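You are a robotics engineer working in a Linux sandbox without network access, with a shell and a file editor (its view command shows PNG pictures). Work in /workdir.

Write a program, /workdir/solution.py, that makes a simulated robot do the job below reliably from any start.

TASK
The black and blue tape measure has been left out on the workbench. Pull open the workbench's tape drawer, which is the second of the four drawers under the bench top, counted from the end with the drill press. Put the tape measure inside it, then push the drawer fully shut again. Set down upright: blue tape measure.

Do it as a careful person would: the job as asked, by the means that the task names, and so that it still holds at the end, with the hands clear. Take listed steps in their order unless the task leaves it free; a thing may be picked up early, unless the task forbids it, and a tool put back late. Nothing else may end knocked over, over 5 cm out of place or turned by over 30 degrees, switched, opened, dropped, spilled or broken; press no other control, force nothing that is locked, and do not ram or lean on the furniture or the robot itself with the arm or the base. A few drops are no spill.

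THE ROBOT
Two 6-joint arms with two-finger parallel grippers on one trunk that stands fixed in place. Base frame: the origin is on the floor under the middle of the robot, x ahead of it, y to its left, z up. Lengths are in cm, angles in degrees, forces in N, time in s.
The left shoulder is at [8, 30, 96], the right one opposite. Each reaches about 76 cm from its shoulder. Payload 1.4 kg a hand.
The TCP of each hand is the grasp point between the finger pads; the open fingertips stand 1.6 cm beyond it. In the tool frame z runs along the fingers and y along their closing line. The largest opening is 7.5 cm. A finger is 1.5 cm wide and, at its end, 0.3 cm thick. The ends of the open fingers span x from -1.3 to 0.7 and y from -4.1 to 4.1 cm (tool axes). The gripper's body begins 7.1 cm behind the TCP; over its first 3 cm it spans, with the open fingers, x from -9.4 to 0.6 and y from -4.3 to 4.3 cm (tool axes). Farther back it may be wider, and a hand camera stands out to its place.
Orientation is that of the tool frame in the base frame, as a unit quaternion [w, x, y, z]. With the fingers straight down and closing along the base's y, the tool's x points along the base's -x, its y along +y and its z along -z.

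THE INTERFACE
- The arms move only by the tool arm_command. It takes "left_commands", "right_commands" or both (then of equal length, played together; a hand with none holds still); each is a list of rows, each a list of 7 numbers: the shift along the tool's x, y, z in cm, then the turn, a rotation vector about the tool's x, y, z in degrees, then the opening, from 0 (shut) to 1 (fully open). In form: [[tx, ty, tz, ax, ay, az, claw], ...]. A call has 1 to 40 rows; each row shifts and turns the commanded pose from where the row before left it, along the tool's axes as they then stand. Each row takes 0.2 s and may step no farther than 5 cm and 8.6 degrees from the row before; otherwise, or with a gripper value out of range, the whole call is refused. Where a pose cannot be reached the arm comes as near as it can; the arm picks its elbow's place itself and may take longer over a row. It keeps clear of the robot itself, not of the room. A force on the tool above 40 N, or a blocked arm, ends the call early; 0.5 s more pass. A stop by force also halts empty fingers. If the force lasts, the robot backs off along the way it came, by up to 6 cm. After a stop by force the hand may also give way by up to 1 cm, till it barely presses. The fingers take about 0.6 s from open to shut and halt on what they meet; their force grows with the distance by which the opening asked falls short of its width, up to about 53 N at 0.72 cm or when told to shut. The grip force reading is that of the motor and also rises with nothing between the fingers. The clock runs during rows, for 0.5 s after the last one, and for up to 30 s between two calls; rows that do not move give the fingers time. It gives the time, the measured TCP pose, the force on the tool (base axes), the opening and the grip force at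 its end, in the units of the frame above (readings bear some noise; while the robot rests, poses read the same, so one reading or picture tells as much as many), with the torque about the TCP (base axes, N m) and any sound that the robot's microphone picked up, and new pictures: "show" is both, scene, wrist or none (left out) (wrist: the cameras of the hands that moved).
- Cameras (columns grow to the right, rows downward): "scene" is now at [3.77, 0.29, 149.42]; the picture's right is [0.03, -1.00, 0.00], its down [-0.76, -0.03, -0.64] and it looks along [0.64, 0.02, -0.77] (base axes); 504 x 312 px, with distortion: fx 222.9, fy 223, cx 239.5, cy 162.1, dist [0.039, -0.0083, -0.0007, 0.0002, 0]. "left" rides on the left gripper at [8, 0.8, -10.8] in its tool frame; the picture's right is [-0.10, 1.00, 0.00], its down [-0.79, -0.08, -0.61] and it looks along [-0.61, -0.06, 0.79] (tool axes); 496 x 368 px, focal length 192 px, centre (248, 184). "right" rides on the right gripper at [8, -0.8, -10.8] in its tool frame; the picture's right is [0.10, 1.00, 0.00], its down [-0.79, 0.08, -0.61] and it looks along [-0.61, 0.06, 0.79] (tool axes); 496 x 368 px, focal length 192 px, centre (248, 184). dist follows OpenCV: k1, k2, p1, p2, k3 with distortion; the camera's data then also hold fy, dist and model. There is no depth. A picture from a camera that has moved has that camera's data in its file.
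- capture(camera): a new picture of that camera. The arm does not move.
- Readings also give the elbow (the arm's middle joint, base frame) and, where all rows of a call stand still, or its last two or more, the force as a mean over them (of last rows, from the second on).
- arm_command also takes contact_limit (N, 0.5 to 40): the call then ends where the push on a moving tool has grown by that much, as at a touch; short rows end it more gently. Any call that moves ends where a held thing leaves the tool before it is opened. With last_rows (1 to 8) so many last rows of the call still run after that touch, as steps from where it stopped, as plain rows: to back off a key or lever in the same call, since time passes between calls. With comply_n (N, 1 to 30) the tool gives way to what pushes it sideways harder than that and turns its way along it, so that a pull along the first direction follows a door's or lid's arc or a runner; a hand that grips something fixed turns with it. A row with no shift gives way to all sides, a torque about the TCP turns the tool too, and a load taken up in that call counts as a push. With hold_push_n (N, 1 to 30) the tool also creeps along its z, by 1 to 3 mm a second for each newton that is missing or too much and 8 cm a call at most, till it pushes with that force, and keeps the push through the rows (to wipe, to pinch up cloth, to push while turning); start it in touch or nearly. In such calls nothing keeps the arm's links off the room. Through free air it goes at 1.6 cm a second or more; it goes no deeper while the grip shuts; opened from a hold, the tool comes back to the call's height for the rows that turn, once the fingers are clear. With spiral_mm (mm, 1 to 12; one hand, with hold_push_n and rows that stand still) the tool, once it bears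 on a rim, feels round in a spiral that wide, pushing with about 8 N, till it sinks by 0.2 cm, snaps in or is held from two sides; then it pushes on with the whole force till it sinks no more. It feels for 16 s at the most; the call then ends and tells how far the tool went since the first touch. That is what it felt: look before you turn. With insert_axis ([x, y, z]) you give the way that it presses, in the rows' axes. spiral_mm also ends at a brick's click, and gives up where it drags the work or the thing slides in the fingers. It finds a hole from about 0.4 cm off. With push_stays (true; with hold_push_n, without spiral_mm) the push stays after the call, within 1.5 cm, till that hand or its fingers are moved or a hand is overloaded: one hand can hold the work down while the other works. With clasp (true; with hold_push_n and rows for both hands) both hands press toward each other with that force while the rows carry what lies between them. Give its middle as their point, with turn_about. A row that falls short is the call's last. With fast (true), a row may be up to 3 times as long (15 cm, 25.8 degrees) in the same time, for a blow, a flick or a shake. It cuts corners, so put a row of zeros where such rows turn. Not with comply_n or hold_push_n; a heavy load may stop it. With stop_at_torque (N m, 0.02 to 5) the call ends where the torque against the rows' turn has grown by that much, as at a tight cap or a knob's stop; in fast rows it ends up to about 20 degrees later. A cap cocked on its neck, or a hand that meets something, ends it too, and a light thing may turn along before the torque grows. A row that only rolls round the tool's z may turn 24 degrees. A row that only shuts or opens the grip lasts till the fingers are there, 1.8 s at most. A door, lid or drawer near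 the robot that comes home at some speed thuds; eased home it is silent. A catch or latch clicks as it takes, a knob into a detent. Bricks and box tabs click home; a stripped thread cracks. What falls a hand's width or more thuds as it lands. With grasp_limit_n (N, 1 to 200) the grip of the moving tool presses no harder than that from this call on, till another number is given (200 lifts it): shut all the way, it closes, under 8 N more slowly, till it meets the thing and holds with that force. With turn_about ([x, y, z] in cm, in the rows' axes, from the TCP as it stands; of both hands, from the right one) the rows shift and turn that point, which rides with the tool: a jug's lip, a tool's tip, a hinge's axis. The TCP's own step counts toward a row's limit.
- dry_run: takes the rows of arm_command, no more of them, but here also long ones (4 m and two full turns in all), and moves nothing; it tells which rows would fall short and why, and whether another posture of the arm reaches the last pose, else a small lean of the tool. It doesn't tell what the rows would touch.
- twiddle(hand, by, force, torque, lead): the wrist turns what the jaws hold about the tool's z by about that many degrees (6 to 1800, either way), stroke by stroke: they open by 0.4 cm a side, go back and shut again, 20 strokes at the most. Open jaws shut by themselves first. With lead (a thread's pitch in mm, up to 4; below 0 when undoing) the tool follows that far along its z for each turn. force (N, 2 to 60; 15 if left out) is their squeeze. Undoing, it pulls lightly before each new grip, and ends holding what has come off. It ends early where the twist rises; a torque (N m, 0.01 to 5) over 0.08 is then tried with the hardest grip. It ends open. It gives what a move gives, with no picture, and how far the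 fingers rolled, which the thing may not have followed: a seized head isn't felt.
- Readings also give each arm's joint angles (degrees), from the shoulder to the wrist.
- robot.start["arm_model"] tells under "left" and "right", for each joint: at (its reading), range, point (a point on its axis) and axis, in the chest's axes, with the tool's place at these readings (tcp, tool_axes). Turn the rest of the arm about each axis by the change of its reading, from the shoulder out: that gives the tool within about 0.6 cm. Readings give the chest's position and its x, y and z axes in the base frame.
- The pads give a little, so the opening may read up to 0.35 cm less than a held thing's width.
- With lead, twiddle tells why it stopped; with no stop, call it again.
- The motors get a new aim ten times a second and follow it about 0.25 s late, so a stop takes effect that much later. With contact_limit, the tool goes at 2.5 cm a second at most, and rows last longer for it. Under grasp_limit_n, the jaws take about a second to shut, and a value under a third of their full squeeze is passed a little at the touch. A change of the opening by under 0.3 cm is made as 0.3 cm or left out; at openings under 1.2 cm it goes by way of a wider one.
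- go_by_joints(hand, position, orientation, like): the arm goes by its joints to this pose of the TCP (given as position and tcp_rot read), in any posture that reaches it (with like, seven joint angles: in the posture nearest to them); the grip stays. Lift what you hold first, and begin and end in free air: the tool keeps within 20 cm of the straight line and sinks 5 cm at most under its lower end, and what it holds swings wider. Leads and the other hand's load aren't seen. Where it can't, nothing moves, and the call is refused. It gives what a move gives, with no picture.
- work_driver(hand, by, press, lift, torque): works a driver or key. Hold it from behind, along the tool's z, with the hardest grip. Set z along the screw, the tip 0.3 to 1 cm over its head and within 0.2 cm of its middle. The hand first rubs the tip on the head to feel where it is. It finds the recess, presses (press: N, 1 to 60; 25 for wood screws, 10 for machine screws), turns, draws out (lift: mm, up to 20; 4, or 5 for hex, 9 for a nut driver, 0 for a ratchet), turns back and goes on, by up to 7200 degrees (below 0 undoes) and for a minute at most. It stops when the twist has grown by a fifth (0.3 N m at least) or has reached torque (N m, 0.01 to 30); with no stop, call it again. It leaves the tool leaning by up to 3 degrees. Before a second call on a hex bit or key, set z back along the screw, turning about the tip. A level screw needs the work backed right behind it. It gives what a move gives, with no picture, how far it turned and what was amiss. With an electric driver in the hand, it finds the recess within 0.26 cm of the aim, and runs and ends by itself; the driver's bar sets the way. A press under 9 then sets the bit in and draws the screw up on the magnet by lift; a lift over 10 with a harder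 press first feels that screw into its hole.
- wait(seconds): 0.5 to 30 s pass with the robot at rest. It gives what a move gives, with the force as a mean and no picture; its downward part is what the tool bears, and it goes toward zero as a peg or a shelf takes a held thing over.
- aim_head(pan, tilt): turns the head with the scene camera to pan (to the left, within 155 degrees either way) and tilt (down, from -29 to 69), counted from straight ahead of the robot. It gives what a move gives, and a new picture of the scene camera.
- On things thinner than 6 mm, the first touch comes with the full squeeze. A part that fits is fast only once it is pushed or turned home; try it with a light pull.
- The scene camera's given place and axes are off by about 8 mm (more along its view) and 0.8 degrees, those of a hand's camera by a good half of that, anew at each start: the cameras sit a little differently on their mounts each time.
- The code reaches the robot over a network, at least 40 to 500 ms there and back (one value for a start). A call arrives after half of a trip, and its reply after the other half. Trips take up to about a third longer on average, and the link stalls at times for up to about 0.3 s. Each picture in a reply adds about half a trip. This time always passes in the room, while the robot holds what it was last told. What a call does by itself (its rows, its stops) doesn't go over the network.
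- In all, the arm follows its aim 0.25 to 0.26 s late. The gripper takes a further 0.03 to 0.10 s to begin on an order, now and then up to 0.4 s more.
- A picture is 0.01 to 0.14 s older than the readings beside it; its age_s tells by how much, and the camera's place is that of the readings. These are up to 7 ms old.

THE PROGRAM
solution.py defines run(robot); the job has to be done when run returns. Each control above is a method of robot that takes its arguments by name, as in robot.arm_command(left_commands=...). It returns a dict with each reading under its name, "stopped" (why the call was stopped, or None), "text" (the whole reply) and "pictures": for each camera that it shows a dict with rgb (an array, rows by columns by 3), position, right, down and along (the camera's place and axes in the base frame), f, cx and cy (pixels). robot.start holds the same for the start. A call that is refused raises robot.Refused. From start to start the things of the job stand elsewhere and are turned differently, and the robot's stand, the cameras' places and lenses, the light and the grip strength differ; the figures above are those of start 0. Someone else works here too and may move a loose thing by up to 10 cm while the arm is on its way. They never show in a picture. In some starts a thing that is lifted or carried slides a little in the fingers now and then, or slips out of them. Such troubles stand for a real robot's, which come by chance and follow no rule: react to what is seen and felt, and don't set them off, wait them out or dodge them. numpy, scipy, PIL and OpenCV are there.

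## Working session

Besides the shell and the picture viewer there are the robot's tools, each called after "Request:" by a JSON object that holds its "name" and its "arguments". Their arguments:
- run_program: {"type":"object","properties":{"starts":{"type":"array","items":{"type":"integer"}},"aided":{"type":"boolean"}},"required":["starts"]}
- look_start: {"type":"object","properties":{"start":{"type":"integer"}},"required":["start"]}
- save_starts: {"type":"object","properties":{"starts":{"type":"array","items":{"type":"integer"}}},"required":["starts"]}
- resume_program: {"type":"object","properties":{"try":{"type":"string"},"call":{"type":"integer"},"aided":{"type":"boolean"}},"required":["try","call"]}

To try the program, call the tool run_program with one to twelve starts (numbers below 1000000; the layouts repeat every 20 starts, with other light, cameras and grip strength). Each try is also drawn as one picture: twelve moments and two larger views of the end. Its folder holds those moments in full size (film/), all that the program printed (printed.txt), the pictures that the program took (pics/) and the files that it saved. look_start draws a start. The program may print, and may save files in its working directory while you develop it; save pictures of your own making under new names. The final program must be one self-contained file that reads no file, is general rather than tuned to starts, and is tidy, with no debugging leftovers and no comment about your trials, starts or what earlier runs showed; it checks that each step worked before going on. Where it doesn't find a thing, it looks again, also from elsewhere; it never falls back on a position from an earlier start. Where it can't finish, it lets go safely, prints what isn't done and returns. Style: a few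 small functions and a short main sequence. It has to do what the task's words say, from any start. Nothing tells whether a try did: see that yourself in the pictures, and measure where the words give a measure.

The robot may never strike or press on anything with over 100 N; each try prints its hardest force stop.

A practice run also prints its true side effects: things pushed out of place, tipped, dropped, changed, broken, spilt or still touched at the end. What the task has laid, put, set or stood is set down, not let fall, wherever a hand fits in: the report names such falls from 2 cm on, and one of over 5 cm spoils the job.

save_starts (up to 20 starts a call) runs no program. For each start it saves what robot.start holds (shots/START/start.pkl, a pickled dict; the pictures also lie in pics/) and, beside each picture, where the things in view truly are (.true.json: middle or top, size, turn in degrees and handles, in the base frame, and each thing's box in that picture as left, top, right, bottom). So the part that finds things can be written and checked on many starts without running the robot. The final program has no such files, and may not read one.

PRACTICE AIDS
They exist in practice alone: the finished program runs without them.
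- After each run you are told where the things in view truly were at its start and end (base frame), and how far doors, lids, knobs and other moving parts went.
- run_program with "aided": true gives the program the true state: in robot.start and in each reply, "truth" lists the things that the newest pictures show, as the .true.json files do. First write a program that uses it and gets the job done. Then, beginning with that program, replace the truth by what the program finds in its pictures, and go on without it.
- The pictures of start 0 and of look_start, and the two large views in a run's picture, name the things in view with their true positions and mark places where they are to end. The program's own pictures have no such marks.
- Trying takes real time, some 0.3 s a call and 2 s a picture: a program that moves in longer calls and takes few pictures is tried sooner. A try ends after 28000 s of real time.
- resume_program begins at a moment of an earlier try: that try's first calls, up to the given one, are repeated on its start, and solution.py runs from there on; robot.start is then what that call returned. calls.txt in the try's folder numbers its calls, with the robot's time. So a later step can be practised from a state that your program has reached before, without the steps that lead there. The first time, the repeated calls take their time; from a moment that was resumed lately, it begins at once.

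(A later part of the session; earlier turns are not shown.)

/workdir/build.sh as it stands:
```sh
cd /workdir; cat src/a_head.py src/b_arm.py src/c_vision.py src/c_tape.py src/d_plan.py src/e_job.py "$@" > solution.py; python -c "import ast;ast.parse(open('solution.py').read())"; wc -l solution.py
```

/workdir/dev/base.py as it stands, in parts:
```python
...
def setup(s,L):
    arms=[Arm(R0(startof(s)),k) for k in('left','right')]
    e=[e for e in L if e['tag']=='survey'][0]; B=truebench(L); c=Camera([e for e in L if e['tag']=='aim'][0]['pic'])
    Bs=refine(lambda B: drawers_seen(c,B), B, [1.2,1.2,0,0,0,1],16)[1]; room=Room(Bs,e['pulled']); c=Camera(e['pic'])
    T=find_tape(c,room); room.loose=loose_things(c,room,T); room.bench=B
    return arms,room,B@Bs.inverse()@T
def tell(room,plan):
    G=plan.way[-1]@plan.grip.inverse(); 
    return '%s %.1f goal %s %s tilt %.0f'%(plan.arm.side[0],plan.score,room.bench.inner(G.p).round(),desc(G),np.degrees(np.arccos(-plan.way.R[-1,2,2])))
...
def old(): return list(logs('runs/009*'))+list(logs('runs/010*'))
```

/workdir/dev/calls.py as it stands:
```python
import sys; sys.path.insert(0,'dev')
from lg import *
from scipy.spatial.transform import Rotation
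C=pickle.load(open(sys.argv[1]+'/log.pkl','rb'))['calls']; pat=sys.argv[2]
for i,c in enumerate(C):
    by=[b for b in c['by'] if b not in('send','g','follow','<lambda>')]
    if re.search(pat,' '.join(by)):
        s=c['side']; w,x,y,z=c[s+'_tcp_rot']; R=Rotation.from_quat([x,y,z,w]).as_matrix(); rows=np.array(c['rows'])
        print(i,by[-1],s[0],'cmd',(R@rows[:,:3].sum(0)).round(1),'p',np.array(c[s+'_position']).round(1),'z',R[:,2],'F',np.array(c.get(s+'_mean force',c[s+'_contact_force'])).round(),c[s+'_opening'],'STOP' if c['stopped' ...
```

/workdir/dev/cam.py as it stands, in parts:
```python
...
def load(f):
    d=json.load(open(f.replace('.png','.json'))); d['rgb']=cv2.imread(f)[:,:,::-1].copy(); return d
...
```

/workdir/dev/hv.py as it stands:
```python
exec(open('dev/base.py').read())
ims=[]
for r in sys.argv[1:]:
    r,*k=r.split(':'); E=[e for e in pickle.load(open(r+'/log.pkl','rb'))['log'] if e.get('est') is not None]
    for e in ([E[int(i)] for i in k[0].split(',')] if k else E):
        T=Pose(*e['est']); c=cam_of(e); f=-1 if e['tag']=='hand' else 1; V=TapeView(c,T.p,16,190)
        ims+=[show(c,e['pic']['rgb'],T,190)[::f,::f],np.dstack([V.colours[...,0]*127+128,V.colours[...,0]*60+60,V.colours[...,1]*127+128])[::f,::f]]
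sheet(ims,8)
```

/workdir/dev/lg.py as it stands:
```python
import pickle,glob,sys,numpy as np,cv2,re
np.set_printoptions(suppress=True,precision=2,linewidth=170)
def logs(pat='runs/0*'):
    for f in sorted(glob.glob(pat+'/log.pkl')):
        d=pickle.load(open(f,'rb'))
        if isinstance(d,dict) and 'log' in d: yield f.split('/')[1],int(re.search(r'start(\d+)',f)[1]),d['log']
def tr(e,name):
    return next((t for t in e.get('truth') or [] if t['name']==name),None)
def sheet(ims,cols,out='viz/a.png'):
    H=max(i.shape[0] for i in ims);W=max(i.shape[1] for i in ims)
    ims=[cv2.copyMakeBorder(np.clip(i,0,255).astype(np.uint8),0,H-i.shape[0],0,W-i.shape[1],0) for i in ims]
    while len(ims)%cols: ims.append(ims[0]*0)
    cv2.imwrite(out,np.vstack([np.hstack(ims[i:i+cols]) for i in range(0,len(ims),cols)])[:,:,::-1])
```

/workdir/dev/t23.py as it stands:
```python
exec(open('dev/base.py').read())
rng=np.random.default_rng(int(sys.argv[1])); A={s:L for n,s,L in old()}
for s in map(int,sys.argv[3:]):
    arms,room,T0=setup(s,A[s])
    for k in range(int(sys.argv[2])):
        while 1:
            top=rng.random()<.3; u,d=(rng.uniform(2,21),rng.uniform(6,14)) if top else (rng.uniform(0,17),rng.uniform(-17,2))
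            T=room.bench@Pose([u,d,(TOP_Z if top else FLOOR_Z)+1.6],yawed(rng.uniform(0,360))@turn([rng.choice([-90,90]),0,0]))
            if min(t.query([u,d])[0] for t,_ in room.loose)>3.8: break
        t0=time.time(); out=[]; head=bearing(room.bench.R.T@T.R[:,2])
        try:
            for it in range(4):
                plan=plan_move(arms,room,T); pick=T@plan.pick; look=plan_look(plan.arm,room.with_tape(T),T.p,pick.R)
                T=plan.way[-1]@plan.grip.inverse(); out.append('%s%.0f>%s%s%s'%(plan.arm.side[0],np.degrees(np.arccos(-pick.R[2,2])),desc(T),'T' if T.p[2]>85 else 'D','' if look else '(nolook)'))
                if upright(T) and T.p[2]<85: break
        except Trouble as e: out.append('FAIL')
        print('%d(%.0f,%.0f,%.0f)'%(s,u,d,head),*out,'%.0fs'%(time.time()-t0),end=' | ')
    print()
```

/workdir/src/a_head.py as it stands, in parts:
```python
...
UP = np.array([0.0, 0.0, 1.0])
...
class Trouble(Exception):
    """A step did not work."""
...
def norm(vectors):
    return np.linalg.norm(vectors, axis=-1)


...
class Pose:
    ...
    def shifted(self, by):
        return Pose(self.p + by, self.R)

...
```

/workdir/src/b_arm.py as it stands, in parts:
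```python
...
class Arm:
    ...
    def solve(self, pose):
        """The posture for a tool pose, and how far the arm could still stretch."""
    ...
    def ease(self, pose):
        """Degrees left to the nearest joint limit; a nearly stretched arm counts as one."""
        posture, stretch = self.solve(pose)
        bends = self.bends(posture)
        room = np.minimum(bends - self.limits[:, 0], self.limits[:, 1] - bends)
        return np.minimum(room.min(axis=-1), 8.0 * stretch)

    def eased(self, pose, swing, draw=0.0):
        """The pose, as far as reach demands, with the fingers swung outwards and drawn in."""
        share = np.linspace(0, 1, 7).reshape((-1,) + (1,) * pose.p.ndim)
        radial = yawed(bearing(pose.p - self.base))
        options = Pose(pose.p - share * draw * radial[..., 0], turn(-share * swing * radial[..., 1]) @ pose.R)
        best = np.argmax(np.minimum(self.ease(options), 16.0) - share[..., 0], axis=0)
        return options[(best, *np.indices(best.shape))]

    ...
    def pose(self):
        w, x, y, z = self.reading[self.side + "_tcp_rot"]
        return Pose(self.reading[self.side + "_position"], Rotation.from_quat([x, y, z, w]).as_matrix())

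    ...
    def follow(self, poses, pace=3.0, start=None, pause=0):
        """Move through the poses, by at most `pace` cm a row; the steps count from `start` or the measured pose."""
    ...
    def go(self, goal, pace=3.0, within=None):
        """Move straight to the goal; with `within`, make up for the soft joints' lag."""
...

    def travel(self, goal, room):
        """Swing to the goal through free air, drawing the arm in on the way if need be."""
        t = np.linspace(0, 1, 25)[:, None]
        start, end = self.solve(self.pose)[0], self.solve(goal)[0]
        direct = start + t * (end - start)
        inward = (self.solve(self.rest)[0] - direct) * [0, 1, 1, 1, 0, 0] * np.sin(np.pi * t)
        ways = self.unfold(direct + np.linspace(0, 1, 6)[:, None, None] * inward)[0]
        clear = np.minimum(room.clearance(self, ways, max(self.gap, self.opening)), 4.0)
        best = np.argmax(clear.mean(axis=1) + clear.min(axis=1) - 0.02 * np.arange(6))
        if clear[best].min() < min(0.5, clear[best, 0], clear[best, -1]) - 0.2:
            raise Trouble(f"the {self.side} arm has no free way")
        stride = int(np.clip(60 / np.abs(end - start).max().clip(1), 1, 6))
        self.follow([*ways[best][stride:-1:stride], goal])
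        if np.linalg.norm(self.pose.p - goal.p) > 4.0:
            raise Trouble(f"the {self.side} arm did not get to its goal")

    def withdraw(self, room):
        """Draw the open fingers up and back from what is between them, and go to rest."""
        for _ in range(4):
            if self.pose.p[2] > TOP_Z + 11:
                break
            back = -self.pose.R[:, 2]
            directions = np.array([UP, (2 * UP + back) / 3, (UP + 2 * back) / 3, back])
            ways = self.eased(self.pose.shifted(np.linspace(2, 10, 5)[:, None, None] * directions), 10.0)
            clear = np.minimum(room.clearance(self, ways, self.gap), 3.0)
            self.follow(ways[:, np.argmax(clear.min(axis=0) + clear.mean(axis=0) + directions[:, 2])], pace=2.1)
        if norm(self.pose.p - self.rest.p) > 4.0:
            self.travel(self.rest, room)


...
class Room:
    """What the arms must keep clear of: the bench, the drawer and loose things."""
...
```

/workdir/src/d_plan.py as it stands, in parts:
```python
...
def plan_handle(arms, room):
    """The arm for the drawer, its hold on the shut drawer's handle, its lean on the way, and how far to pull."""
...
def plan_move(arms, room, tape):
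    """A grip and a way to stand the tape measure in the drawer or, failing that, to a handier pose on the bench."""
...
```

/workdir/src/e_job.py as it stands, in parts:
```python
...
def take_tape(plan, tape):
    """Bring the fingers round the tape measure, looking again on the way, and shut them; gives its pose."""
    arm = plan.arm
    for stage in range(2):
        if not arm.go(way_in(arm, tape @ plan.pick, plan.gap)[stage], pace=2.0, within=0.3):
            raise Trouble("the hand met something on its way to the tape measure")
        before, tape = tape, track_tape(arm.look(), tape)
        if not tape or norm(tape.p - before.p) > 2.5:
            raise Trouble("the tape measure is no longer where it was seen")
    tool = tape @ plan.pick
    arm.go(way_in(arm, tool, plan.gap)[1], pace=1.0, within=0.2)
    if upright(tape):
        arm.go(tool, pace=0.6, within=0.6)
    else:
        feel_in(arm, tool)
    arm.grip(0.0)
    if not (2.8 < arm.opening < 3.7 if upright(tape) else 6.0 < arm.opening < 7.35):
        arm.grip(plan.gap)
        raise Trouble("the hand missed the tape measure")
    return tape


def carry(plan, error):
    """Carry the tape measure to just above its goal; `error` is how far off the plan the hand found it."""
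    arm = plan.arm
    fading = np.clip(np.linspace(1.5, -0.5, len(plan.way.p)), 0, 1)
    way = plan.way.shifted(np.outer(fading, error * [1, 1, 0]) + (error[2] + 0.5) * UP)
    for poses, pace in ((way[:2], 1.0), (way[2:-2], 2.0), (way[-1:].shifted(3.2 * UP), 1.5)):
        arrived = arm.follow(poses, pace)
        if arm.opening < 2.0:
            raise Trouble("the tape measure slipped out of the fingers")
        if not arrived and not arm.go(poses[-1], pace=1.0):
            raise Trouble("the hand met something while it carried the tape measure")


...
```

Request:
{"name": "run_program", "arguments": {"starts": [1,3,5,6], "aided": true}}

```text
start 1: the program ran to its end; ended at 468 s after 247 calls; force stops 0; side effects: tape measure tipped; tape measure was dropped, not set down; tape measure was let fall 13 cm into its place; picture: runs/025_start1/film.png
truly, at the start (base frame, cm): tape drawer middle [75.4, -27.0, 77.7], slid to 0.0 (shut 0.0, open 33.0); tape measure middle [55.5, -26.6, 93.3], turned -154.0 degrees; pine block middle [44.9, -40.7, 91.9], turned -135.0 degrees; pine block middle [49.9, -45.6, 91.9], turned -135.0 degrees; pine block middle [54.8, -50.6, 91.9], turned -135.0 degrees; rag drawer middle [41.8, -60.6, 77.7], slid to 0.0 (shut 0.0, open 33.0)
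truly, at the end (base frame, cm): tape drawer middle [55.0, -6.6, 77.7], slid to 28.84 (shut 0.0, open 33.0); tape measure middle [45.7, -16.3, 77.0], turned -104.0 degrees; tape drawer compartment top [57.2, -8.8, 75.4], turned -135.0 degrees; chuck guard middle [39.6, -65.1, 117.5], turned to 100.0 degrees (shut 0.0, open 100.0); pine block middle [44.9, -40.7, 91.9], turned -135.0 degrees; pine block middle [49.9, -45.6, 91.9], turned -135.0 degrees; pine block middle [54.8, -50.6, 91.9], turned -135.0 degrees; drill switch middle [38.3, -72.3, 128.4], turned to -0.0 degrees (shut 0.0, open 50.0); drill chuck middle [42.8, -76.7, 116.1], turned to 0.0 degrees (shut 0.0, open 360.0); drill quill middle [42.8, -76.7, 120.9], slid to -0.0 (shut 0.0, open 5.5); rag drawer middle [41.8, -60.6, 77.7], slid to 0.0 (shut 0.0, open 33.0); drill speed dial middle [51.7, -76.3, 129.0], turned to -0.0 degrees (shut 0.0, open 120.0)
truly, parts that move: tape drawer slides from 0 (shut) to 330 (open) mm: 0 at the start, 0 to 288.4 on the way, 288.4 at the end; rag drawer slides from 0 (shut) to 330 (open) mm: 0 at the start, 0 to 0 on the way, 0 at the end; chuck guard turns from 0 (shut) to 100 (open) degrees: 100 at the start, 100 to 100 on the way, 100 at the end; drill switch turns from 0 (shut) to 50 (open) degrees: -0 at the start, -0 to -0 on the way, -0 at the end; drill chuck turns from 0 (shut) to 360 (open) degrees: 0 at the start, 0 to 0 on the way, 0 at the end; drill quill slides from 0 (shut) to 55 (open) mm: -0 at the start, -0 to -0 on the way, -0 at the end; drill speed dial turns from 0 (shut) to 120 (open) degrees: -0 at the start, -0 to -0 on the way, -0 at the end; ultrasonic bath timer knob turns from 0 (shut) to 270 (open) degrees: 0 at the start, 0 to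 0 on the way, 0 at the end
5,-13.7,77.] +y y95 b[9.2,-6.6,77.]
  true [48.1, -13.2, 77.0] -84.0 90
F 1.94 [48.9,-13.5,75.9] +y y-81
P right 7.1 tilt36 goal [52.8,-31.,93.3] +z y31 b[18.,9.2,93.3]
F 1.99 [49.1,-13.9,76.] +y y-82
T 1.85 [0.2,0.1,0.1]
T 1.88 [0.2,-0.1,0.]
the hand missed the tape measure; looking again
S [47.4,-14.4,77.] +y y92 b[9.9,-6.2,77.]
  true [47.8, -14.0, 77.0] -88.0 90
F 1.97 [48.9,-14.2,75.6] +y y-85
P right 8.8 tilt36 goal [52.8,-31.,93.3] +z y31 b[18.,9.2,93.3]
F 2.04 [48.9,-14.8,75.8] +y y-87
T 1.88 [-0.1,0.2,0.4]
T 1.88 [0.2,-0.1,-0.1]
the hand missed the tape measure; looking again
S [48.1,-15.,77.] +y y87 b[9.8,-5.3,77.]
  true [48.4, -14.4, 77.0] -90.0 90
F 1.99 [49.2,-14.7,75.9] +y y-86
P right 9.7 tilt36 goal [52.8,-31.,93.3] +z y31 b[18.,9.2,93.3]
F 2.01 [49.5,-15.3,75.9] +y y-87
T 1.83 [-0.,0.2,0.4]
T 1.87 [0.1,-0.,-0.]
the hand missed the tape measure; looking again
S [47.6,-15.5,77.] +y y85 b[10.5,-5.3,77.]
  true [48.0, -14.9, 77.0] -92.0 90
F 1.96 [49.,-15.5,75.9] +y y-90
P right 10.1 tilt36 goal [52.8,-31.,93.3] +z y31 b[18.,9.2,93.3]
F 1.98 [49.1,-15.8,76.] +y y-89
T 1.85 [0.,0.2,0.2]
T 1.78 [0.1,-0.1,0.]
the hand missed the tape measure; looking again
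S [47.2,-15.9,77.] +y y85 b[11.1,-5.3,77.]
  true [47.6, -15.4, 77.0] -95.0 90
F 1.97 [48.6,-15.9,75.9] +y y-94
P right 10.1 tilt36 goal [52.8,-31.,93.3] +z y31 b[18.,9.2,93.3]
F 1.99 [48.8,-16.3,75.9] +y y-93
T 1.84 [0.,0.2,0.3]
T 1.84 [0.2,-0.,-0.]
the hand missed the tape measure; looking again
S [47.5,-16.4,77.] +y y80 b[11.2,-4.8,77.]
  true [47.8, -15.8, 77.0] -97.0 90
F 1.89 [48.4,-16.,75.9] +y y-95
P right 9.5 tilt36 goal [52.8,-31.,93.3] +z y31 b[18.,9.2,93.3]
F 2.01 [48.9,-16.8,76.1] +y y-94
T 1.85 [0.1,0.1,0.2]
T 1.78 [0.3,-0.,-0.1]
the hand missed the tape measure; looking again
S [45.9,-16.2,77.] +y y79 b[12.2,-6.,77.]
  true [46.2, -15.7, 77.0] -100.0 90
F 1.91 [46.6,-15.9,76.] +y y-97
P right 8.2 tilt36 goal [52.8,-31.,93.3] +z y31 b[18.,9.2,93.3]
F 2.00 [47.2,-16.6,76.2] +y y-97
T 1.80 [0.1,0.1,0.]
T 1.79 [0.1,-0.,0.1]
the hand missed the tape measure; looking again
S [45.9,-16.4,77.] +y y80 b[12.3,-5.9,77.]
  true [46.2, -15.8, 77.0] -101.0 90
F 1.94 [46.8,-16.,75.8] +y y-98
P right 8.3 tilt36 goal [52.8,-31.,93.3] +z y31 b[18.,9.2,93.3]
F 1.99 [47.3,-16.9,76.] +y y-99
T 1.80 [0.,0.2,0.4]
T 1.83 [0.2,-0.1,-0.1]
the hand missed the tape measure; looking again
S [45.4,-16.8,77.] +y y77 b[13.,-6.,77.]
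  true [45.7, -16.3, 77.0] -104.0 90
Not done: stand the tape measure upright.

start 3: the program ran to its end; ended at 135 s after 78 calls; force stops 0; side effects: none; picture: runs/025_start3/film.png
truly, at the start (base frame, cm): tape drawer middle [68.4, -27.0, 77.7], slid to 0.0 (shut 0.0, open 33.0); tape measure middle [52.7, -26.5, 93.3], turned 176.0 degrees; pine block middle [37.8, -40.7, 91.9], turned -135.0 degrees; pine block middle [42.8, -45.6, 91.9], turned -135.0 degrees; pine block middle [47.7, -50.6, 91.9], turned -135.0 degrees; rag drawer middle [34.8, -60.6, 77.7], slid to 0.0 (shut 0.0, open 33.0)
truly, at the end (base frame, cm): tape drawer middle [49.3, -7.9, 77.7], slid to 26.95 (shut 0.0, open 33.0); tape measure middle [40.0, -12.8, 78.7], turned 168.0 degrees; tape drawer compartment top [51.5, -10.1, 75.4], turned -135.0 degrees; pine block middle [37.8, -40.7, 91.9], turned -135.0 degrees; chuck guard middle [32.6, -65.1, 117.5], turned to 100.0 degrees (shut 0.0, open 100.0); pine block middle [42.8, -45.6, 91.9], turned -135.0 degrees; pine block middle [47.7, -50.6, 91.9], turned -135.0 degrees; drill chuck middle [35.7, -76.7, 116.1], turned to 0.0 degrees (shut 0.0, open 360.0); drill quill middle [35.7, -76.7, 120.9], slid to -0.0 (shut 0.0, open 5.5); rag drawer middle [34.8, -60.6, 77.7], slid to 0.0 (shut 0.0, open 33.0); drill speed dial middle [44.6, -76.3, 129.0], turned to -0.0 degrees (shut 0.0, open 120.0)
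truly, parts that move: tape drawer slides from 0 (shut) to 330 (open) mm: 0 at the start, 0 to 269.6 on the way, 269.5 at the end; rag drawer slides from 0 (shut) to 330 (open) mm: 0 at the start, 0 to 0 on the way, 0 at the end; chuck guard turns from 0 (shut) to 100 (open) degrees: 100 at the start, 100 to 100 on the way, 100 at the end; drill chuck turns from 0 (shut) to 360 (open) degrees: 0 at the start, 0 to 0 on the way, 0 at the end; drill quill slides from 0 (shut) to 55 (open) mm: -0 at the start, -0 to -0 on the way, -0 at the end; drill speed dial turns from 0 (shut) to 120 (open) degrees: -0 at the start, -0 to -0 on the way, -0 at the end; drill switch turns from 0 (shut) to 50 (open) degrees: -0 at the start, -0 to -0 on the way, -0 at the end; ultrasonic bath timer knob turns from 0 (shut) to 270 (open) degrees: 0 at the start, 0 to 0 on the way, 0 at the end
S [52.2,-26.1,93.3] +z y179 b[11.,10.6,93.3]
  true [52.7, -26.5, 93.3] 176.0 1
P right 15.9 tilt16 goal [37.4,-12.4,78.7] +z y164 b[12.,-9.5,78.7]
F 1.87 [51.9,-26.8,92.4] +z y171
T 2.00 [-0.,-0.1,0.7]
T 1.96 [0.2,0.1,0.1]
grip 3.18
TIPPED 95.5 True
down [49.3,-27.6,99.2]
S [52.4,-24.,93.3] +z y133 b[9.4,9.3,93.3]
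  true [52.7, -24.6, 93.3] 138.0 1
P right 15.6 tilt24 goal [38.8,-13.8,78.7] +z y164 b[12.,-7.5,78.7]
F 2.01 [52.4,-25.,92.2] +z y134
T 1.99 [-0.2,0.1,0.8]
T 2.00 [0.1,0.,0.2]
grip 3.18
down [39.7,-13.4,79.3]
S [39.8,-12.5,78.8] +z y149 b[10.4,-7.8,78.7]
  true [40.0, -12.8, 78.7] 168.0 1
Done: the tape measure stands in the shut drawer.

start 5: the program ran to its end; ended at 101 s after 53 calls; force stops 0; side effects: tape measure was dropped, not set down; tape measure was let fall 6 cm into its place; picture: runs/025_start5/film.png
truly, at the start (base frame, cm): tape drawer middle [75.4, -27.0, 77.7], slid to 0.0 (shut 0.0, open 33.0); tape measure middle [52.4, -30.9, 93.3], turned 26.0 degrees; pine block middle [44.9, -40.7, 91.9], turned -135.0 degrees; pine block middle [49.9, -45.6, 91.9], turned -135.0 degrees; pine block middle [54.8, -50.6, 91.9], turned -135.0 degrees; rag drawer middle [41.8, -60.6, 77.7], slid to 0.0 (shut 0.0, open 33.0)
truly, at the end (base frame, cm): tape drawer middle [55.0, -6.5, 77.7], slid to 28.93 (shut 0.0, open 33.0); tape measure middle [45.4, -17.4, 78.7], turned 18.0 degrees; tape drawer compartment top [57.1, -8.7, 75.4], turned -135.0 degrees; chuck guard middle [39.6, -65.1, 117.5], turned to 100.0 degrees (shut 0.0, open 100.0); pine block middle [44.9, -40.7, 91.9], turned -135.0 degrees; pine block middle [49.9, -45.6, 91.9], turned -135.0 degrees; pine block middle [54.8, -50.6, 91.9], turned -135.0 degrees; drill chuck middle [42.8, -76.7, 116.1], turned to 0.0 degrees (shut 0.0, open 360.0); rag drawer middle [41.8, -60.6, 77.7], slid to 0.0 (shut 0.0, open 33.0)
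truly, parts that move: tape drawer slides from 0 (shut) to 330 (open) mm: 0 at the start, 0 to 289.3 on the way, 289.3 at the end; rag drawer slides from 0 (shut) to 330 (open) mm: 0 at the start, 0 to 0 on the way, 0 at the end; chuck guard turns from 0 (shut) to 100 (open) degrees: 100 at the start, 100 to 100 on the way, 100 at the end; drill switch turns from 0 (shut) to 50 (open) degrees: -0 at the start, -0 to -0 on the way, -0 at the end; drill chuck turns from 0 (shut) to 360 (open) degrees: 0 at the start, 0 to 0 on the way, 0 at the end; drill quill slides from 0 (shut) to 55 (open) mm: -0 at the start, -0 to -0 on the way, -0 at the end; ultrasonic bath timer knob turns from 0 (shut) to 270 (open) degrees: 0 at the start, 0 to 0 on the way, 0 at the end; ultrasonic bath power button slides from 0 (shut) to 2 (open) mm: -0 at the start, -0 to -0 on the way, -0 at the end
S [52.3,-31.,93.3] +z y28 b[18.8,9.1,93.3]
  true [52.4, -30.9, 93.3] 26.0 1
P right 16.5 tilt24 goal [45.4,-14.8,78.8] +z y-44 b[12.,-7.3,78.8]
F 1.74 [51.9,-30.6,93.4] +z y31
T 1.71 [0.1,0.,-0.2]
T 1.67 [0.2,-0.1,-0.2]
grip 3.18
TIPPED 85 True
down [43.7,-13.7,87.8]
S [45.2,-17.6,78.8] +z y19 b[14.2,-5.4,78.8]
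  true [45.4, -17.4, 78.7] 18.0 1
Done: the tape measure stands in the shut drawer.

start 6: the program ran to its end; ended at 209 s after 108 calls; force stops 2, the hardest at 40 N; side effects: tape measure tipped; picture: runs/025_start6/film.png
truly, at the start (base frame, cm): tape drawer middle [75.4, -19.9, 77.7], slid to 0.0 (shut 0.0, open 33.0); tape measure middle [51.0, -20.2, 93.3], turned -54.0 degrees; pine block middle [44.9, -33.6, 91.9], turned -135.0 degrees; pine block middle [49.9, -38.5, 91.9], turned -135.0 degrees; pine block middle [54.8, -43.5, 91.9], turned -135.0 degrees; rag drawer middle [41.8, -53.5, 77.7], slid to 0.0 (shut 0.0, open 33.0); chuck guard middle [39.6, -58.0, 117.5], turned to 100.0 degrees (shut 0.0, open 100.0)
truly, at the end (base frame, cm): tape drawer middle [55.1, 0.4, 77.7], slid to 28.76 (shut 0.0, open 33.0); tape measure middle [53.9, -25.9, 91.6], turned -92.0 degrees; tape drawer compartment top [57.3, -1.8, 75.4], turned -135.0 degrees; pine block middle [44.9, -33.6, 91.9], turned -135.0 degrees; pine block middle [49.9, -38.5, 91.9], turned -135.0 degrees; pine block middle [54.8, -43.5, 91.9], turned -135.0 degrees; ultrasonic bath power button middle [78.6, -42.5, 92.6], slid to -0.0 (shut 0.0, open 0.2); ultrasonic bath timer knob middle [82.5, -37.8, 93.2], turned to 0.0 degrees (shut 0.0, open 270.0); folding rule middle [64.3, -8.8, 77.1], turned 45.0 degrees; ultrasonic bath middle [91.7, -42.2, 99.0], turned -135.0 degrees; bath lid middle [91.7, -42.2, 109.6], turned -135.0 degrees; rag drawer middle [41.8, -53.5, 77.7], slid to 0.0 (shut 0.0, open 33.0); insulating tape middle [48.8, 3.9, 76.3], turned 45.0 degrees; chuck guard middle [39.6, -58.0, 117.5], turned to 100.0 degrees (shut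 0.0, open 100.0); duct tape middle [60.1, 12.4, 77.8], turned 45.0 degrees
truly, parts that move: tape drawer slides from 0 (shut) to 330 (open) mm: 0 at the start, 0 to 287.6 on the way, 287.6 at the end; rag drawer slides from 0 (shut) to 330 (open) mm: 0 at the start, 0 to 0 on the way, 0 at the end; chuck guard turns from 0 (shut) to 100 (open) degrees: 100 at the start, 100 to 100 on the way, 100 at the end; drill chuck turns from 0 (shut) to 360 (open) degrees: 0 at the start, 0 to 0 on the way, 0 at the end; drill quill slides from 0 (shut) to 55 (open) mm: -0 at the start, -0 to -0 on the way, -0 at the end; drill switch turns from 0 (shut) to 50 (open) degrees: -0 at the start, -0 to -0 on the way, -0 at the end; drill speed dial turns from 0 (shut) to 120 (open) degrees: -0 at the start, -0 to -0 on the way, -0 at the end; ultrasonic bath timer knob turns from 0 (shut) to 270 (open) degrees: 0 at the start, 0 to 0 on the way, 0 at the end
S [51.2,-20.5,93.3] +z y-52 b[17.7,5.9,93.3]
  true [51.0, -20.2, 93.3] -54.0 1
P right 16.7 tilt24 goal [45.2,-6.8,78.8] +z y-44 b[12.,-7.9,78.8]
F 1.98 [52.3,-19.6,95.] +z y-53
T 1.95 [-0.6,0.7,0.1]
T 2.07 [-0.2,0.1,-0.4]
grip 3.16
TIPPED 83 True
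down [46.1,-4.5,87.5]
S [49.7,-4.,77.] +y y-42 b[6.8,-6.7,77.]
  true [49.8, -4.1, 77.0] -51.0 90
F 1.91 [51.1,-1.7,78.3] +y y-50
P right 14.0 tilt20 goal [55.5,-25.1,91.6] +y y-119 b[18.,12.2,91.6]
F 1.90 [50.9,-2.,78.3] +y y-50
T 1.65 [-0.2,0.2,-0.]
T 1.53 [-0.5,-0.2,0.2]
grip 7.18
right arm stopped: stopped in row 7 (right hand): the held thing left the tool; the commanded pose is now the measured one
down [50.5,-1.8,85.4]
the tape measure slipped out of the fingers; looking again
S [49.5,-4.4,77.] +y y-53 b[7.3,-6.5,77.]
  true [49.7, -4.4, 77.0] -55.0 90
F 1.95 [51.1,-2.2,78.7] +y y-52
P right 13.9 tilt16 goal [55.5,-25.1,91.6] +y y-89 b[18.,12.2,91.6]
F 1.92 [50.7,-2.3,78.2] +y y-53
T 1.69 [-0.1,0.1,-0.]
T 1.67 [-0.4,-0.,-0.1]
grip 7.18
right arm stopped: stopped in row 6 (right hand): the force on the tool passed its limit at 40 N (the readings are from after the stop); the commanded pose is now the measured one
down [55.5,-25.3,95.4]
right arm stopped: stopped in row 2 (right hand): the force on the tool passed its limit at 40 N (the readings are from after the stop); the commanded pose is now the measured one
Stopped, because the right arm did not get to its goal.
Not done: put the tape measure in, shut the drawer, stand the tape measure upright.
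```

```bash
cd /workdir; python dev/calls.py runs/025_start1 'take_tape' | sed -n '9,40p' | cut -c1-120; echo; python dev/calls.py runs/025_start6 '.' j | tail -22 | cut -c1-170; python dev/hv.py runs/025_start1:6,7,8,13 runs/025_start6:6,8,11,13
```

```text
41 go r cmd [0.5 0.2 0.4] p [ 47.3 -12.4  80.6] z [ 0.54 -0.09 -0.84] F [2. 1. 1.] 7.48  
42 go r cmd [-0.3 -0.2 -0.1] p [ 47.2 -12.5  80.5] z [ 0.53 -0.09 -0.84] F [ 0.  0. -0.] 7.48  
43 go r cmd [-0.2 -0.2  0. ] p [ 47.1 -12.7  80.5] z [ 0.53 -0.1  -0.84] F [2. 2. 0.] 7.48  
44 go r cmd [ 2.3 -0.5 -3.8] p [ 48.9 -13.1  76.8] z [ 0.53 -0.1  -0.84] F [-4. -1.  2.] 7.5  
45 grip r cmd [0. 0. 0.] p [ 48.9 -13.1  76.8] z [ 0.53 -0.1  -0.84] F [-5. -2.  2.] 7.36  
46 grip r cmd [0. 0. 0.] p [ 49.  -13.1  76.8] z [ 0.53 -0.1  -0.84] F [-4. -2.  1.] 7.5  
56 go r cmd [ 2.4 -0.7 -3.5] p [ 45.2 -12.8  82.7] z [ 0.54 -0.13 -0.83] F [2. 1. 1.] 7.5  
57 go r cmd [ 1.7 -0.3 -2.3] p [ 46.2 -13.2  80. ] z [ 0.53 -0.14 -0.83] F [-4. -2.  2.] 7.5  
58 go r cmd [0.7 0.1 0.4] p [ 47.  -13.   80.5] z [ 0.55 -0.14 -0.82] F [-4. -2.  1.] 7.5  
59 go r cmd [ 0.  -0.2 -0.1] p [ 47.2 -13.1  80.5] z [ 0.56 -0.14 -0.82] F [-2. -1.  1.] 7.5  
60 go r cmd [ 2.4 -0.7 -3.7] p [ 50.  -13.5  77.7] z [ 0.57 -0.14 -0.81] F [-5. -1.  6.] 7.5  
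61 grip r cmd [0. 0. 0.] p [ 50.  -13.5  77.7] z [ 0.57 -0.14 -0.81] F [-6. -1.  5.] 7.45  
62 grip r cmd [0. 0. 0.] p [ 50.  -13.5  77.7] z [ 0.57 -0.14 -0.81] F [-5. -1.  4.] 7.5  
72 go r cmd [ 2.4 -0.7 -3.8] p [ 45.1 -13.4  82.7] z [ 0.52 -0.17 -0.83] F [-0.  1.  2.] 7.5  
73 go r cmd [ 1.4 -0.3 -2.2] p [ 45.9 -13.8  80.1] z [ 0.52 -0.18 -0.84] F [-5. -2.  2.] 7.5  
74 go r cmd [0.6 0.1 0.5] p [ 46.7 -13.7  80.4] z [ 0.53 -0.18 -0.83] F [-4. -1. -1.] 7.5  
75 go r cmd [ 0.1 -0.1  0. ] p [ 47.  -13.8  80.7] z [ 0.53 -0.18 -0.83] F [-6. -2.  0.] 7.5  
76 go r cmd [-0.2 -0.1 -0.2] p [ 46.9 -13.9  80.6] z [ 0.52 -0.18 -0.83] F [-2. -1.  0.] 7.5  
77 go r cmd [ 2.3 -0.7 -3.8] p [ 49.3 -14.3  77.5] z [ 0.53 -0.17 -0.83] F [-3. -0.  4.] 7.5  
78 grip r cmd [0. 0. 0.] p [ 49.5 -14.2  77.5] z [ 0.53 -0.17 -0.83] F [-1.  0.  4.] 7.42  
79 grip r cmd [0. 0. 0.] p [ 49.5 -14.2  77.4] z [ 0.53 -0.17 -0.83] F [-2.  0.  3.] 7.5  
89 go r cmd [ 2.  -1.  -3.8] p [ 45.5 -13.9  82.7] z [ 0.54 -0.17 -0.82] F [1. 1. 2.] 7.5  
90 go r cmd [ 1.5 -0.4 -2.2] p [ 46.5 -14.2  80.2] z [ 0.54 -0.19 -0.82] F [-5. -2.  3.] 7.5  
91 go r cmd [0.5 0.  0.3] p [ 47.  -14.2  80.4] z [ 0.55 -0.18 -0.82] F [-5. -1.  1.] 7.5  
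92 go r cmd [ 0.3 -0.   0.2] p [ 47.6 -14.3  80.8] z [ 0.53 -0.19 -0.83] F [-3. -1.  0.] 7.5  
93 go r cmd [-0.3  0.1 -0.2] p [ 47.3 -14.3  80.6] z [ 0.51 -0.19 -0.84] F [-2. -1.  1.] 7.5  
94 go r cmd [ 2.3 -0.8 -3.8] p [ 49.6 -14.7  77.4] z [ 0.52 -0.19 -0.83] F [-1.  0.  3.] 7.5  
95 grip r cmd [0. 0. 0.] p [ 49.6 -14.7  77.4] z [ 0.52 -0.19 -0.83] F [-2. -0.  3.] 7.42  
96 grip r cmd [0. 0. 0.] p [ 49.6 -14.7  77.3] z [ 0.52 -0.19 -0.83] F [-4. -1.  4.] 7.5  
106 go r cmd [ 2.1 -1.2 -3.6] p [ 45.  -14.4  82.7] z [ 0.54 -0.2  -0.82] F [-2. -2.  1.] 7.5  
107 go r cmd [ 1.8 -0.3 -2.2] p [ 46.3 -14.6  80.2] z [ 0.52 -0.22 -0.83] F [-7. -3.  1.] 7.5  
108 go r cmd [0.5 0.  0.3] p [ 47.1 -14.5  80.6] z [ 0.53 -0.22 -0.82] F [-4. -2. -1.] 7.5  

63 go r cmd [ 1.1  2.7 -0.8] p [48.5 -3.8 86. ] z [ 0.28  0.18 -0.94] F [-7. -4. -0.] 7.48  [32. 47.  0. 66. 48. 90. -6.]
64 go r cmd [ 0.8  0.8 -3. ] p [49.5 -2.9 83.4] z [ 0.31  0.18 -0.93] F [1. 0. 2.] 7.48  [32. 50.  0. 67. 42. 90. -5.]
65 go r cmd [-0.3 -0.1 -0.4] p [49.3 -2.9 82.9] z [ 0.3   0.18 -0.94] F [3. 1. 1.] 7.48  [33. 50.  0. 68. 42. 91. -5.]
66 go r cmd [-0.5 -0.1 -0. ] p [48.3 -3.2 81.6] z [ 0.28  0.16 -0.95] F [5. 3. 0.] 7.48  [33. 50.  0. 70. 41. 91. -5.]
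67 go r cmd [0.5 0.1 1.3] p [48.7 -3.1 82.4] z [ 0.3   0.17 -0.94] F [ 2.  1. -2.] 7.48  [33. 49.  0. 70. 40. 91. -5.]
68 go r cmd [0.1 0.  0.5] p [48.9 -3.  83.1] z [ 0.31  0.18 -0.93] F [ 2.  3. -1.] 7.48  [33. 48.  0. 70. 40. 91. -5.]
69 go r cmd [-0.1 -0.1 -0.3] p [48.9 -3.  83. ] z [ 0.31  0.18 -0.93] F [ 5.  4. -0.] 7.48  [33. 48.  0. 70. 40. 91. -5.]
70 go r cmd [ 1.3  0.7 -4.4] p [49.9 -2.4 79.6] z [ 0.32  0.18 -0.93] F [-8. -4.  1.] 7.48  [33. 54.  0. 69. 36. 91. -5.]
71 nudge r cmd [ 0.1  0.1 -0.4] p [50.1 -2.2 79.3] z [ 0.32  0.18 -0.93] F [-6. -4.  1.] 7.48  [33. 54.  0. 68. 36. 91. -5.]
72 grip r cmd [0. 0. 0.] p [50.2 -2.2 79.3] z [ 0.31  0.19 -0.93] F [-2. -1.  1.] 7.18  [33. 55.  0. 67. 36. 91. -5.]
73 carry r cmd [0.2 0.  7.3] p [50.2 -2.3 85.9] z [ 0.22  0.16 -0.96] F [-11.  -6.  -4.] 7.18  [32. 59.  0. 43. 62. 89. -6.]
74 carry r cmd [ 11.1 -19.6  10.2] p [51.4 -1.5 86.9] z [ 0.22  0.17 -0.96] F [ -8.  -4. -10.] 7.18 STOP [32. 70.  0. 20. 75. 88. -6.]
75 go r cmd [ -4.9 -23.7   6.9] p [ 54.9 -25.   98.4] z [ 0.38  0.07 -0.92] F [-13.  -0.  -8.] 7.18  [ 5. 42.  0. 47. 68. 88.  4.]
76 carry r cmd [ 0.8 -0.2 -1.4] p [ 60.1 -24.9  99. ] z [ 0.49  0.04 -0.87] F [-7. -1. -7.] 7.18  [ 5. 56.  0. 22. 73. 90.  5.]
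77 nudge r cmd [-0.1 -0.  -0.8] p [ 57.6 -25.2  95.1] z [ 0.36  0.03 -0.93] F [ 1.  0. -6.] 7.18  [ 5. 53.  0. 34. 72. 90.  5.]
78 nudge r cmd [-0.1 -0.  -0.8] p [ 55.7 -25.3  94.8] z [ 0.3   0.02 -0.95] F [13.  1.  1.] 7.18  [ 5. 51.  0. 38. 74. 90.  5.]
79 nudge r cmd [-0.  -0.  -0.8] p [ 55.4 -25.4  94.5] z [ 0.29  0.02 -0.96] F [11.  1.  2.] 7.18  [ 5. 50.  0. 41. 72. 90.  5.]
80 nudge r cmd [ 0.   0.  -0.8] p [ 55.3 -25.4  94.4] z [ 0.3   0.02 -0.95] F [11.  1.  4.] 7.18  [ 5. 48.  0. 45. 70. 90.  5.]
81 nudge r cmd [-0. -0.  1.] p [ 55.4 -25.4  95.4] z [ 0.31  0.02 -0.95] F [-13.  -1.  -7.] 7.18  [ 5. 49.  0. 41. 72. 90.  5.]
82 grip r cmd [0. 0. 0.] p [ 55.5 -25.3  95.4] z [ 0.31  0.02 -0.95] F [-2. -1. -2.] 7.51  [ 5. 49.  0. 40. 72. 90.  5.]
83 withdraw r cmd [-2.4 -0.2  9.7] p [ 59.1 -25.  107.2] z [ 0.62  0.05 -0.78] F [-13.  -1. -11.] 7.51  [ 5. 48.  0. 19. 74. 90.  5.]
84 travel r cmd [-25.5 -24.6  -5. ] p [ 60.3 -25.1 107.7] z [ 0.67  0.05 -0.75] F [-17.  -1. -10.] 7.51 STOP [ 5. 45.  0. 25. 68. 90.  5.]
```

View /workdir/viz/a.png

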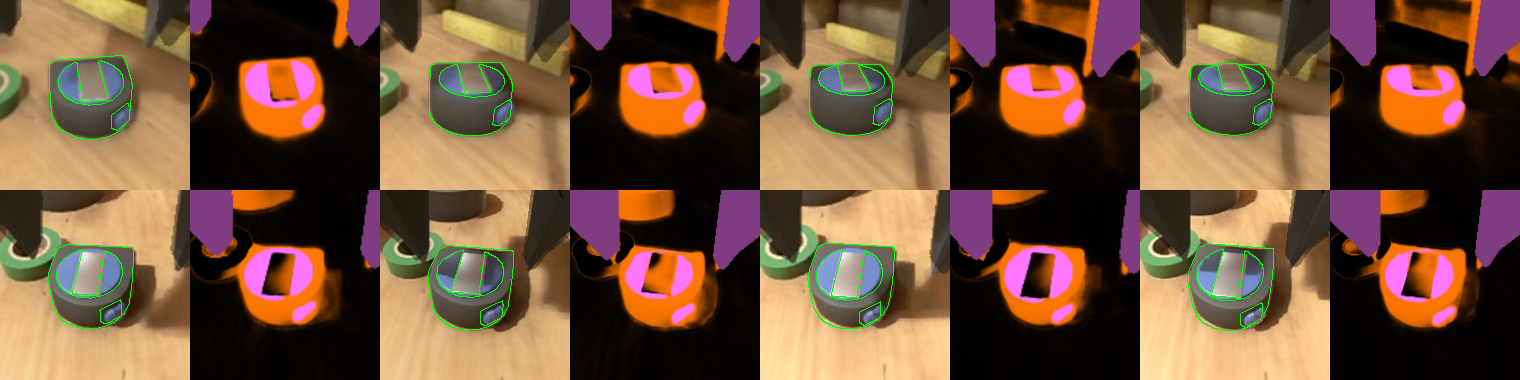

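```bash
cd /workdir && cat > dev/t35.py <<'EOF'
import sys; sys.path.insert(0,'dev')
from lg import *
for f in sorted(sum([glob.glob(p+'/log.pkl') for p in sys.argv[1:]],[])):
    C=pickle.load(open(f,'rb'))['calls']; el=[c[c['side']+'_joint angles'][3] for c in C]; i=np.argmin(el); c=C[i]
    print(f.split('/')[1][4:],'%.0f'%el[i],[b for b in c['by'] if b not in('send','g','follow','<lambda>','go','nudge','grip')][-1],'F%.0f'%max(np.linalg.norm(c[c['side']+'_contact_force']) for c in C),end=' | ')
EOF
python dev/t35.py 'runs/020*' 'runs/023*'; echo; cat dev/t22.py
```

```text
start21 54 carry F29 | start22 43 withdraw F27 | start23 58 take_tape F24 | start24 44 take_tape F23 | start25 44 withdraw F32 | start26 92 get_ready F7 | start27 44 carry F27 | start28 60 withdraw F23 | start30 54 carry F21 | start31 47 withdraw F26 | start33 21 take_tape F30 | start34 54 carry F25 | start26 48 withdraw F25 | start29 41 carry F18 | start32 47 withdraw F24 | start35 36 carry F24 | start36 41 carry F21 | start37 62 take_tape F27 | start38 62 withdraw F28 | start39 16 withdraw F14 | start40 50 withdraw F26 | start41 54 travel F22 | start44 42 carry F29 | start49 32 carry F24 | 
exec(open('dev/base.py').read())
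for n,s,L in old():
    arms=[Arm(R0(startof(s)),k) for k in('left','right')]; room=Room(truebench(L)); h=plan_handle(arms,room)
    print(s,h.arm.side,'tilt %.0f lean %.1f pull %.1f'%(np.degrees(np.arccos(-h.hold.R[2,2])),h.lean,h.pull),'stretch',h.arm.solve(drawn(room,h.hold,h.lean,np.array([-6.,0])))[1],end=' | ')
```

```bash
cd /workdir && python - <<'EOF'
def sub(path, old, new):
    s=open(path).read(); assert s.count(old)==1,(path,old,s.count(old)); open(path,'w').write(s.replace(old,new))
B,E='src/b_arm.py','src/e_job.py'
sub(B,'''        """Degrees left to the nearest joint limit; a nearly stretched arm counts as one."""''','''        """Degrees left to the nearest joint limit; a nearly straight elbow, which falsifies forces, counts as one."""''')
sub(B,"8.0 * stretch)","8.0 * (stretch - 0.8))")
sub(B,"* directions), 10.0)","* directions), 12.0, 2.5)")
sub(E,"else 6.0 < arm.opening < 7.35):","else arm.opening > 6.0):")
sub(E,'''    for poses, pace in ((way[:2], 1.0), (way[2:-2], 2.0), (way[-1:].shifted(3.2 * UP), 1.5)):
        arrived = arm.follow(poses, pace)
''','''    for poses, pace in ((way[:2], 1.0), (way[2:-2], 2.0), (way[-1:].shifted(3.2 * UP), 1.5)):
        poses = arm.eased(poses, 0.0, 1.5)
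        arrived = arm.follow(poses, pace)
''')
EOF
cat > dev/t36.py <<'EOF'
exec(open('dev/base.py').read())
for n,s,L in old():
    arms,room,T=setup(s,L); h=plan_handle(arms,Room(room.bench))
    try:
        p=plan_move(arms,room,T); m='%s st %.1f/%.1f'%(tell(room,p),p.arm.solve(T@p.pick)[1],p.arm.solve(p.way)[1].min())
    except Trouble as e: m='FAIL'
    print(s,h.arm.side[0],'t%.0f pull %.0f st %.1f'%(np.degrees(np.arccos(-h.hold.R[2,2])),h.pull,h.arm.solve(h.hold)[1]),m)
EOF
python dev/t36.py
```

```text
0 l t55 pull 29 st 9.3 r 16.6 goal [ 12. -10.  79.] +z tilt 16 st 5.2/4.0
13 r t60 pull 29 st 7.0 l 9.1 goal [12. -8. 79.] +z tilt 60 st 2.6/2.8
2 l t60 pull 29 st 7.0 r 16.0 goal [14. -8. 79.] +z tilt 12 st 4.5/4.2
3 l t45 pull 27 st 7.8 r 15.9 goal [12. -9. 79.] +z tilt 16 st 4.1/2.9
4 l t35 pull 26 st 7.4 r 12.7 goal [10. -5. 79.] +z tilt 52 st 4.0/3.1
5 l t60 pull 29 st 6.9 r 16.2 goal [12. -8. 79.] +z tilt 24 st 6.4/5.2
11 l t60 pull 29 st 8.7 r 15.8 goal [12. -8. 79.] +z tilt 24 st 4.2/3.6
12 l t60 pull 29 st 8.7 r 11.7 goal [ 12. -10.  79.] +z tilt 20 st 3.9/3.3
14 l t55 pull 29 st 9.3 r 15.5 goal [12. -7. 79.] +z tilt 28 st 3.1/3.0
15 l t60 pull 29 st 8.7 r 14.2 goal [10. -7. 79.] +z tilt 36 st 3.4/2.9
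16 l t55 pull 29 st 9.2 r 14.6 goal [10. -7. 79.] +z tilt 36 st 3.1/3.1
17 l t45 pull 27 st 7.8 r 16.3 goal [ 12. -10.  79.] +z tilt 16 st 4.9/4.3
18 l t60 pull 29 st 7.1 r 16.4 goal [12. -9. 79.] +z tilt 20 st 4.8/3.5
19 l t60 pull 29 st 8.7 r 16.3 goal [12. -8. 79.] +z tilt 20 st 4.9/4.1
6 l t60 pull 29 st 8.7 r 16.3 goal [12. -8. 79.] +z tilt 24 st 4.4/4.1
7 l t55 pull 29 st 9.3 r 16.4 goal [12. -8. 79.] +z tilt 24 st 4.2/3.0
8 l t55 pull 29 st 9.3 r 16.0 goal [12. -8. 79.] +z tilt 16 st 5.1/4.5
9 l t55 pull 29 st 9.3 r 14.8 goal [10. -6. 79.] +z tilt 36 st 3.1/3.0
```

```bash
cd /workdir && python - <<'EOF'
def sub(path, old, new):
    s=open(path).read(); assert s.count(old)==1,(path,old,s.count(old)); open(path,'w').write(s.replace(old,new))
B='src/b_arm.py'
sub(B,'''        self.follow([*ways[best][stride:-1:stride], goal])
        if np.linalg.norm(self.pose.p - goal.p) > 4.0:
            raise Trouble(f"the {self.side} arm did not get to its goal")
''','''        arrived = self.follow([*ways[best][stride:-1:stride], goal])
        if not arrived and retries and self.ease(self.pose) < 10.0:
            self.go(self.eased(self.pose, 10.0, 3.0), pace=1.0)
            self.travel(goal, room, retries - 1)
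        if norm(self.pose.p - goal.p) > 4.0:
            raise Trouble(f"the {self.side} arm did not get to its goal")
''')
sub(B,"def travel(self, goal, room):","def travel(self, goal, room, retries=2):")
EOF
(python dev/t23.py 1 6 0 2 3 5 > /tmp/a.txt & python dev/t23.py 2 6 11 15 18 13 > /tmp/b.txt; wait); cat /tmp/a.txt /tmp/b.txt
```

```text
0(16,-14,72) r16>-yT r56>+zT r24>+zD 1s | 0(14,-9,-72) r14>-yT r56>+zT r20>+zD 1s | 0(16,10,-151) r22>+zT r16>+zD 1s | 0(7,12,-169) r36>-yT r56>+zT r28>+zD 1s | 0(16,-3,-75) r16>-yT r48>+zT r20>+zD 2s | 0(5,14,-84) r56>+zT r28>+zD 1s | 
2(13,-5,60) r9>-yT r48>+zT r24>+zD 1s | 2(12,10,112) r36>-yT r48>+zT r36>+zD 1s | 2(10,-12,-148) r12>+yT r56>+zT r24>+zD 1s | 2(9,-3,-37) r42>+yT r48>+zT r36>+zD 1s | 2(13,-13,-161) r12>+zT r36>+zD 1s | 2(4,13,-140) r44>+yT r56>+zT r36>+zD 1s | 
3(14,-12,-13) r4>+yT r56>+zT r12>+zD 1s | 3(16,-14,84) r18>+yT r56>+zT r16>+zD 1s | 3(7,-6,99) r20>-yT r28>+zT r24>+zD 1s | 3(14,-0,148) FAIL 0s | 3(17,8,29) r12>+zT r12>+zD 1s | 3(11,-9,42) r12>-yT r56>+zT r24>+zD 2s | 
5(12,-15,-135) r4>-yT r56>+zT r28>+zD 1s | 5(11,-8,-59) r24>-yT r56>+zT r36>+zD 1s | 5(6,8,23) r32>+zT r36>+zD 1s | 5(17,-2,15) FAIL 0s | 5(10,0,-22) r57>-yT r44>+zT r28>+zD 1s | 5(11,8,-42) r56>+zT r36>+zD 1s | 
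11(8,13,123) r46>-yT r48>+zT r28>+zD 1s | 11(10,-14,66) r20>+zT r32>+zD 1s | 11(11,1,156) FAIL 0s | 11(5,1,80) FAIL 0s | 11(14,-5,56) r4>+yT r28>+zT r32>+zD 1s | 11(10,-1,-112) r25>+zT r32>+zD 1s | 
15(14,-8,159) r25>+yT r32>+zT r32>+zD 2s | 15(8,0,31) r57>-yT r44>+zT r32>+zD 1s | 15(17,-6,-174) r8>+yT r32>+zT r32>+zD 1s | 15(5,7,-53) r56>+zT r28>+zD 1s | 15(2,13,126) r57>-yT r48>+zT r28>+zD 1s | 15(11,-7,67) r8>-yT r44>+zT r32>+zD 1s | 
18(10,-5,92) r4>+yT r56>+zT r24>+zD 2s | 18(15,10,-75) r56>+zT r24>+zD 1s | 18(20,12,95) r32>-yT r32>+zT r32>+zD 1s | 18(18,7,111) r32>-yT r32>+zT r32>+zD 1s | 18(9,-17,143) r14>+zT r24>+zD 1s | 18(10,8,-49) r56>+zT r24>+zD 1s | 
13(16,-16,165) FAIL 0s | 13(13,-16,157) l56>+zT l36>+zD 1s | 13(15,-1,16) FAIL 0s | 13(21,11,121) FAIL 0s | 13(9,-2,56) FAIL 0s | 13(16,-16,-132) FAIL 0s | 
```

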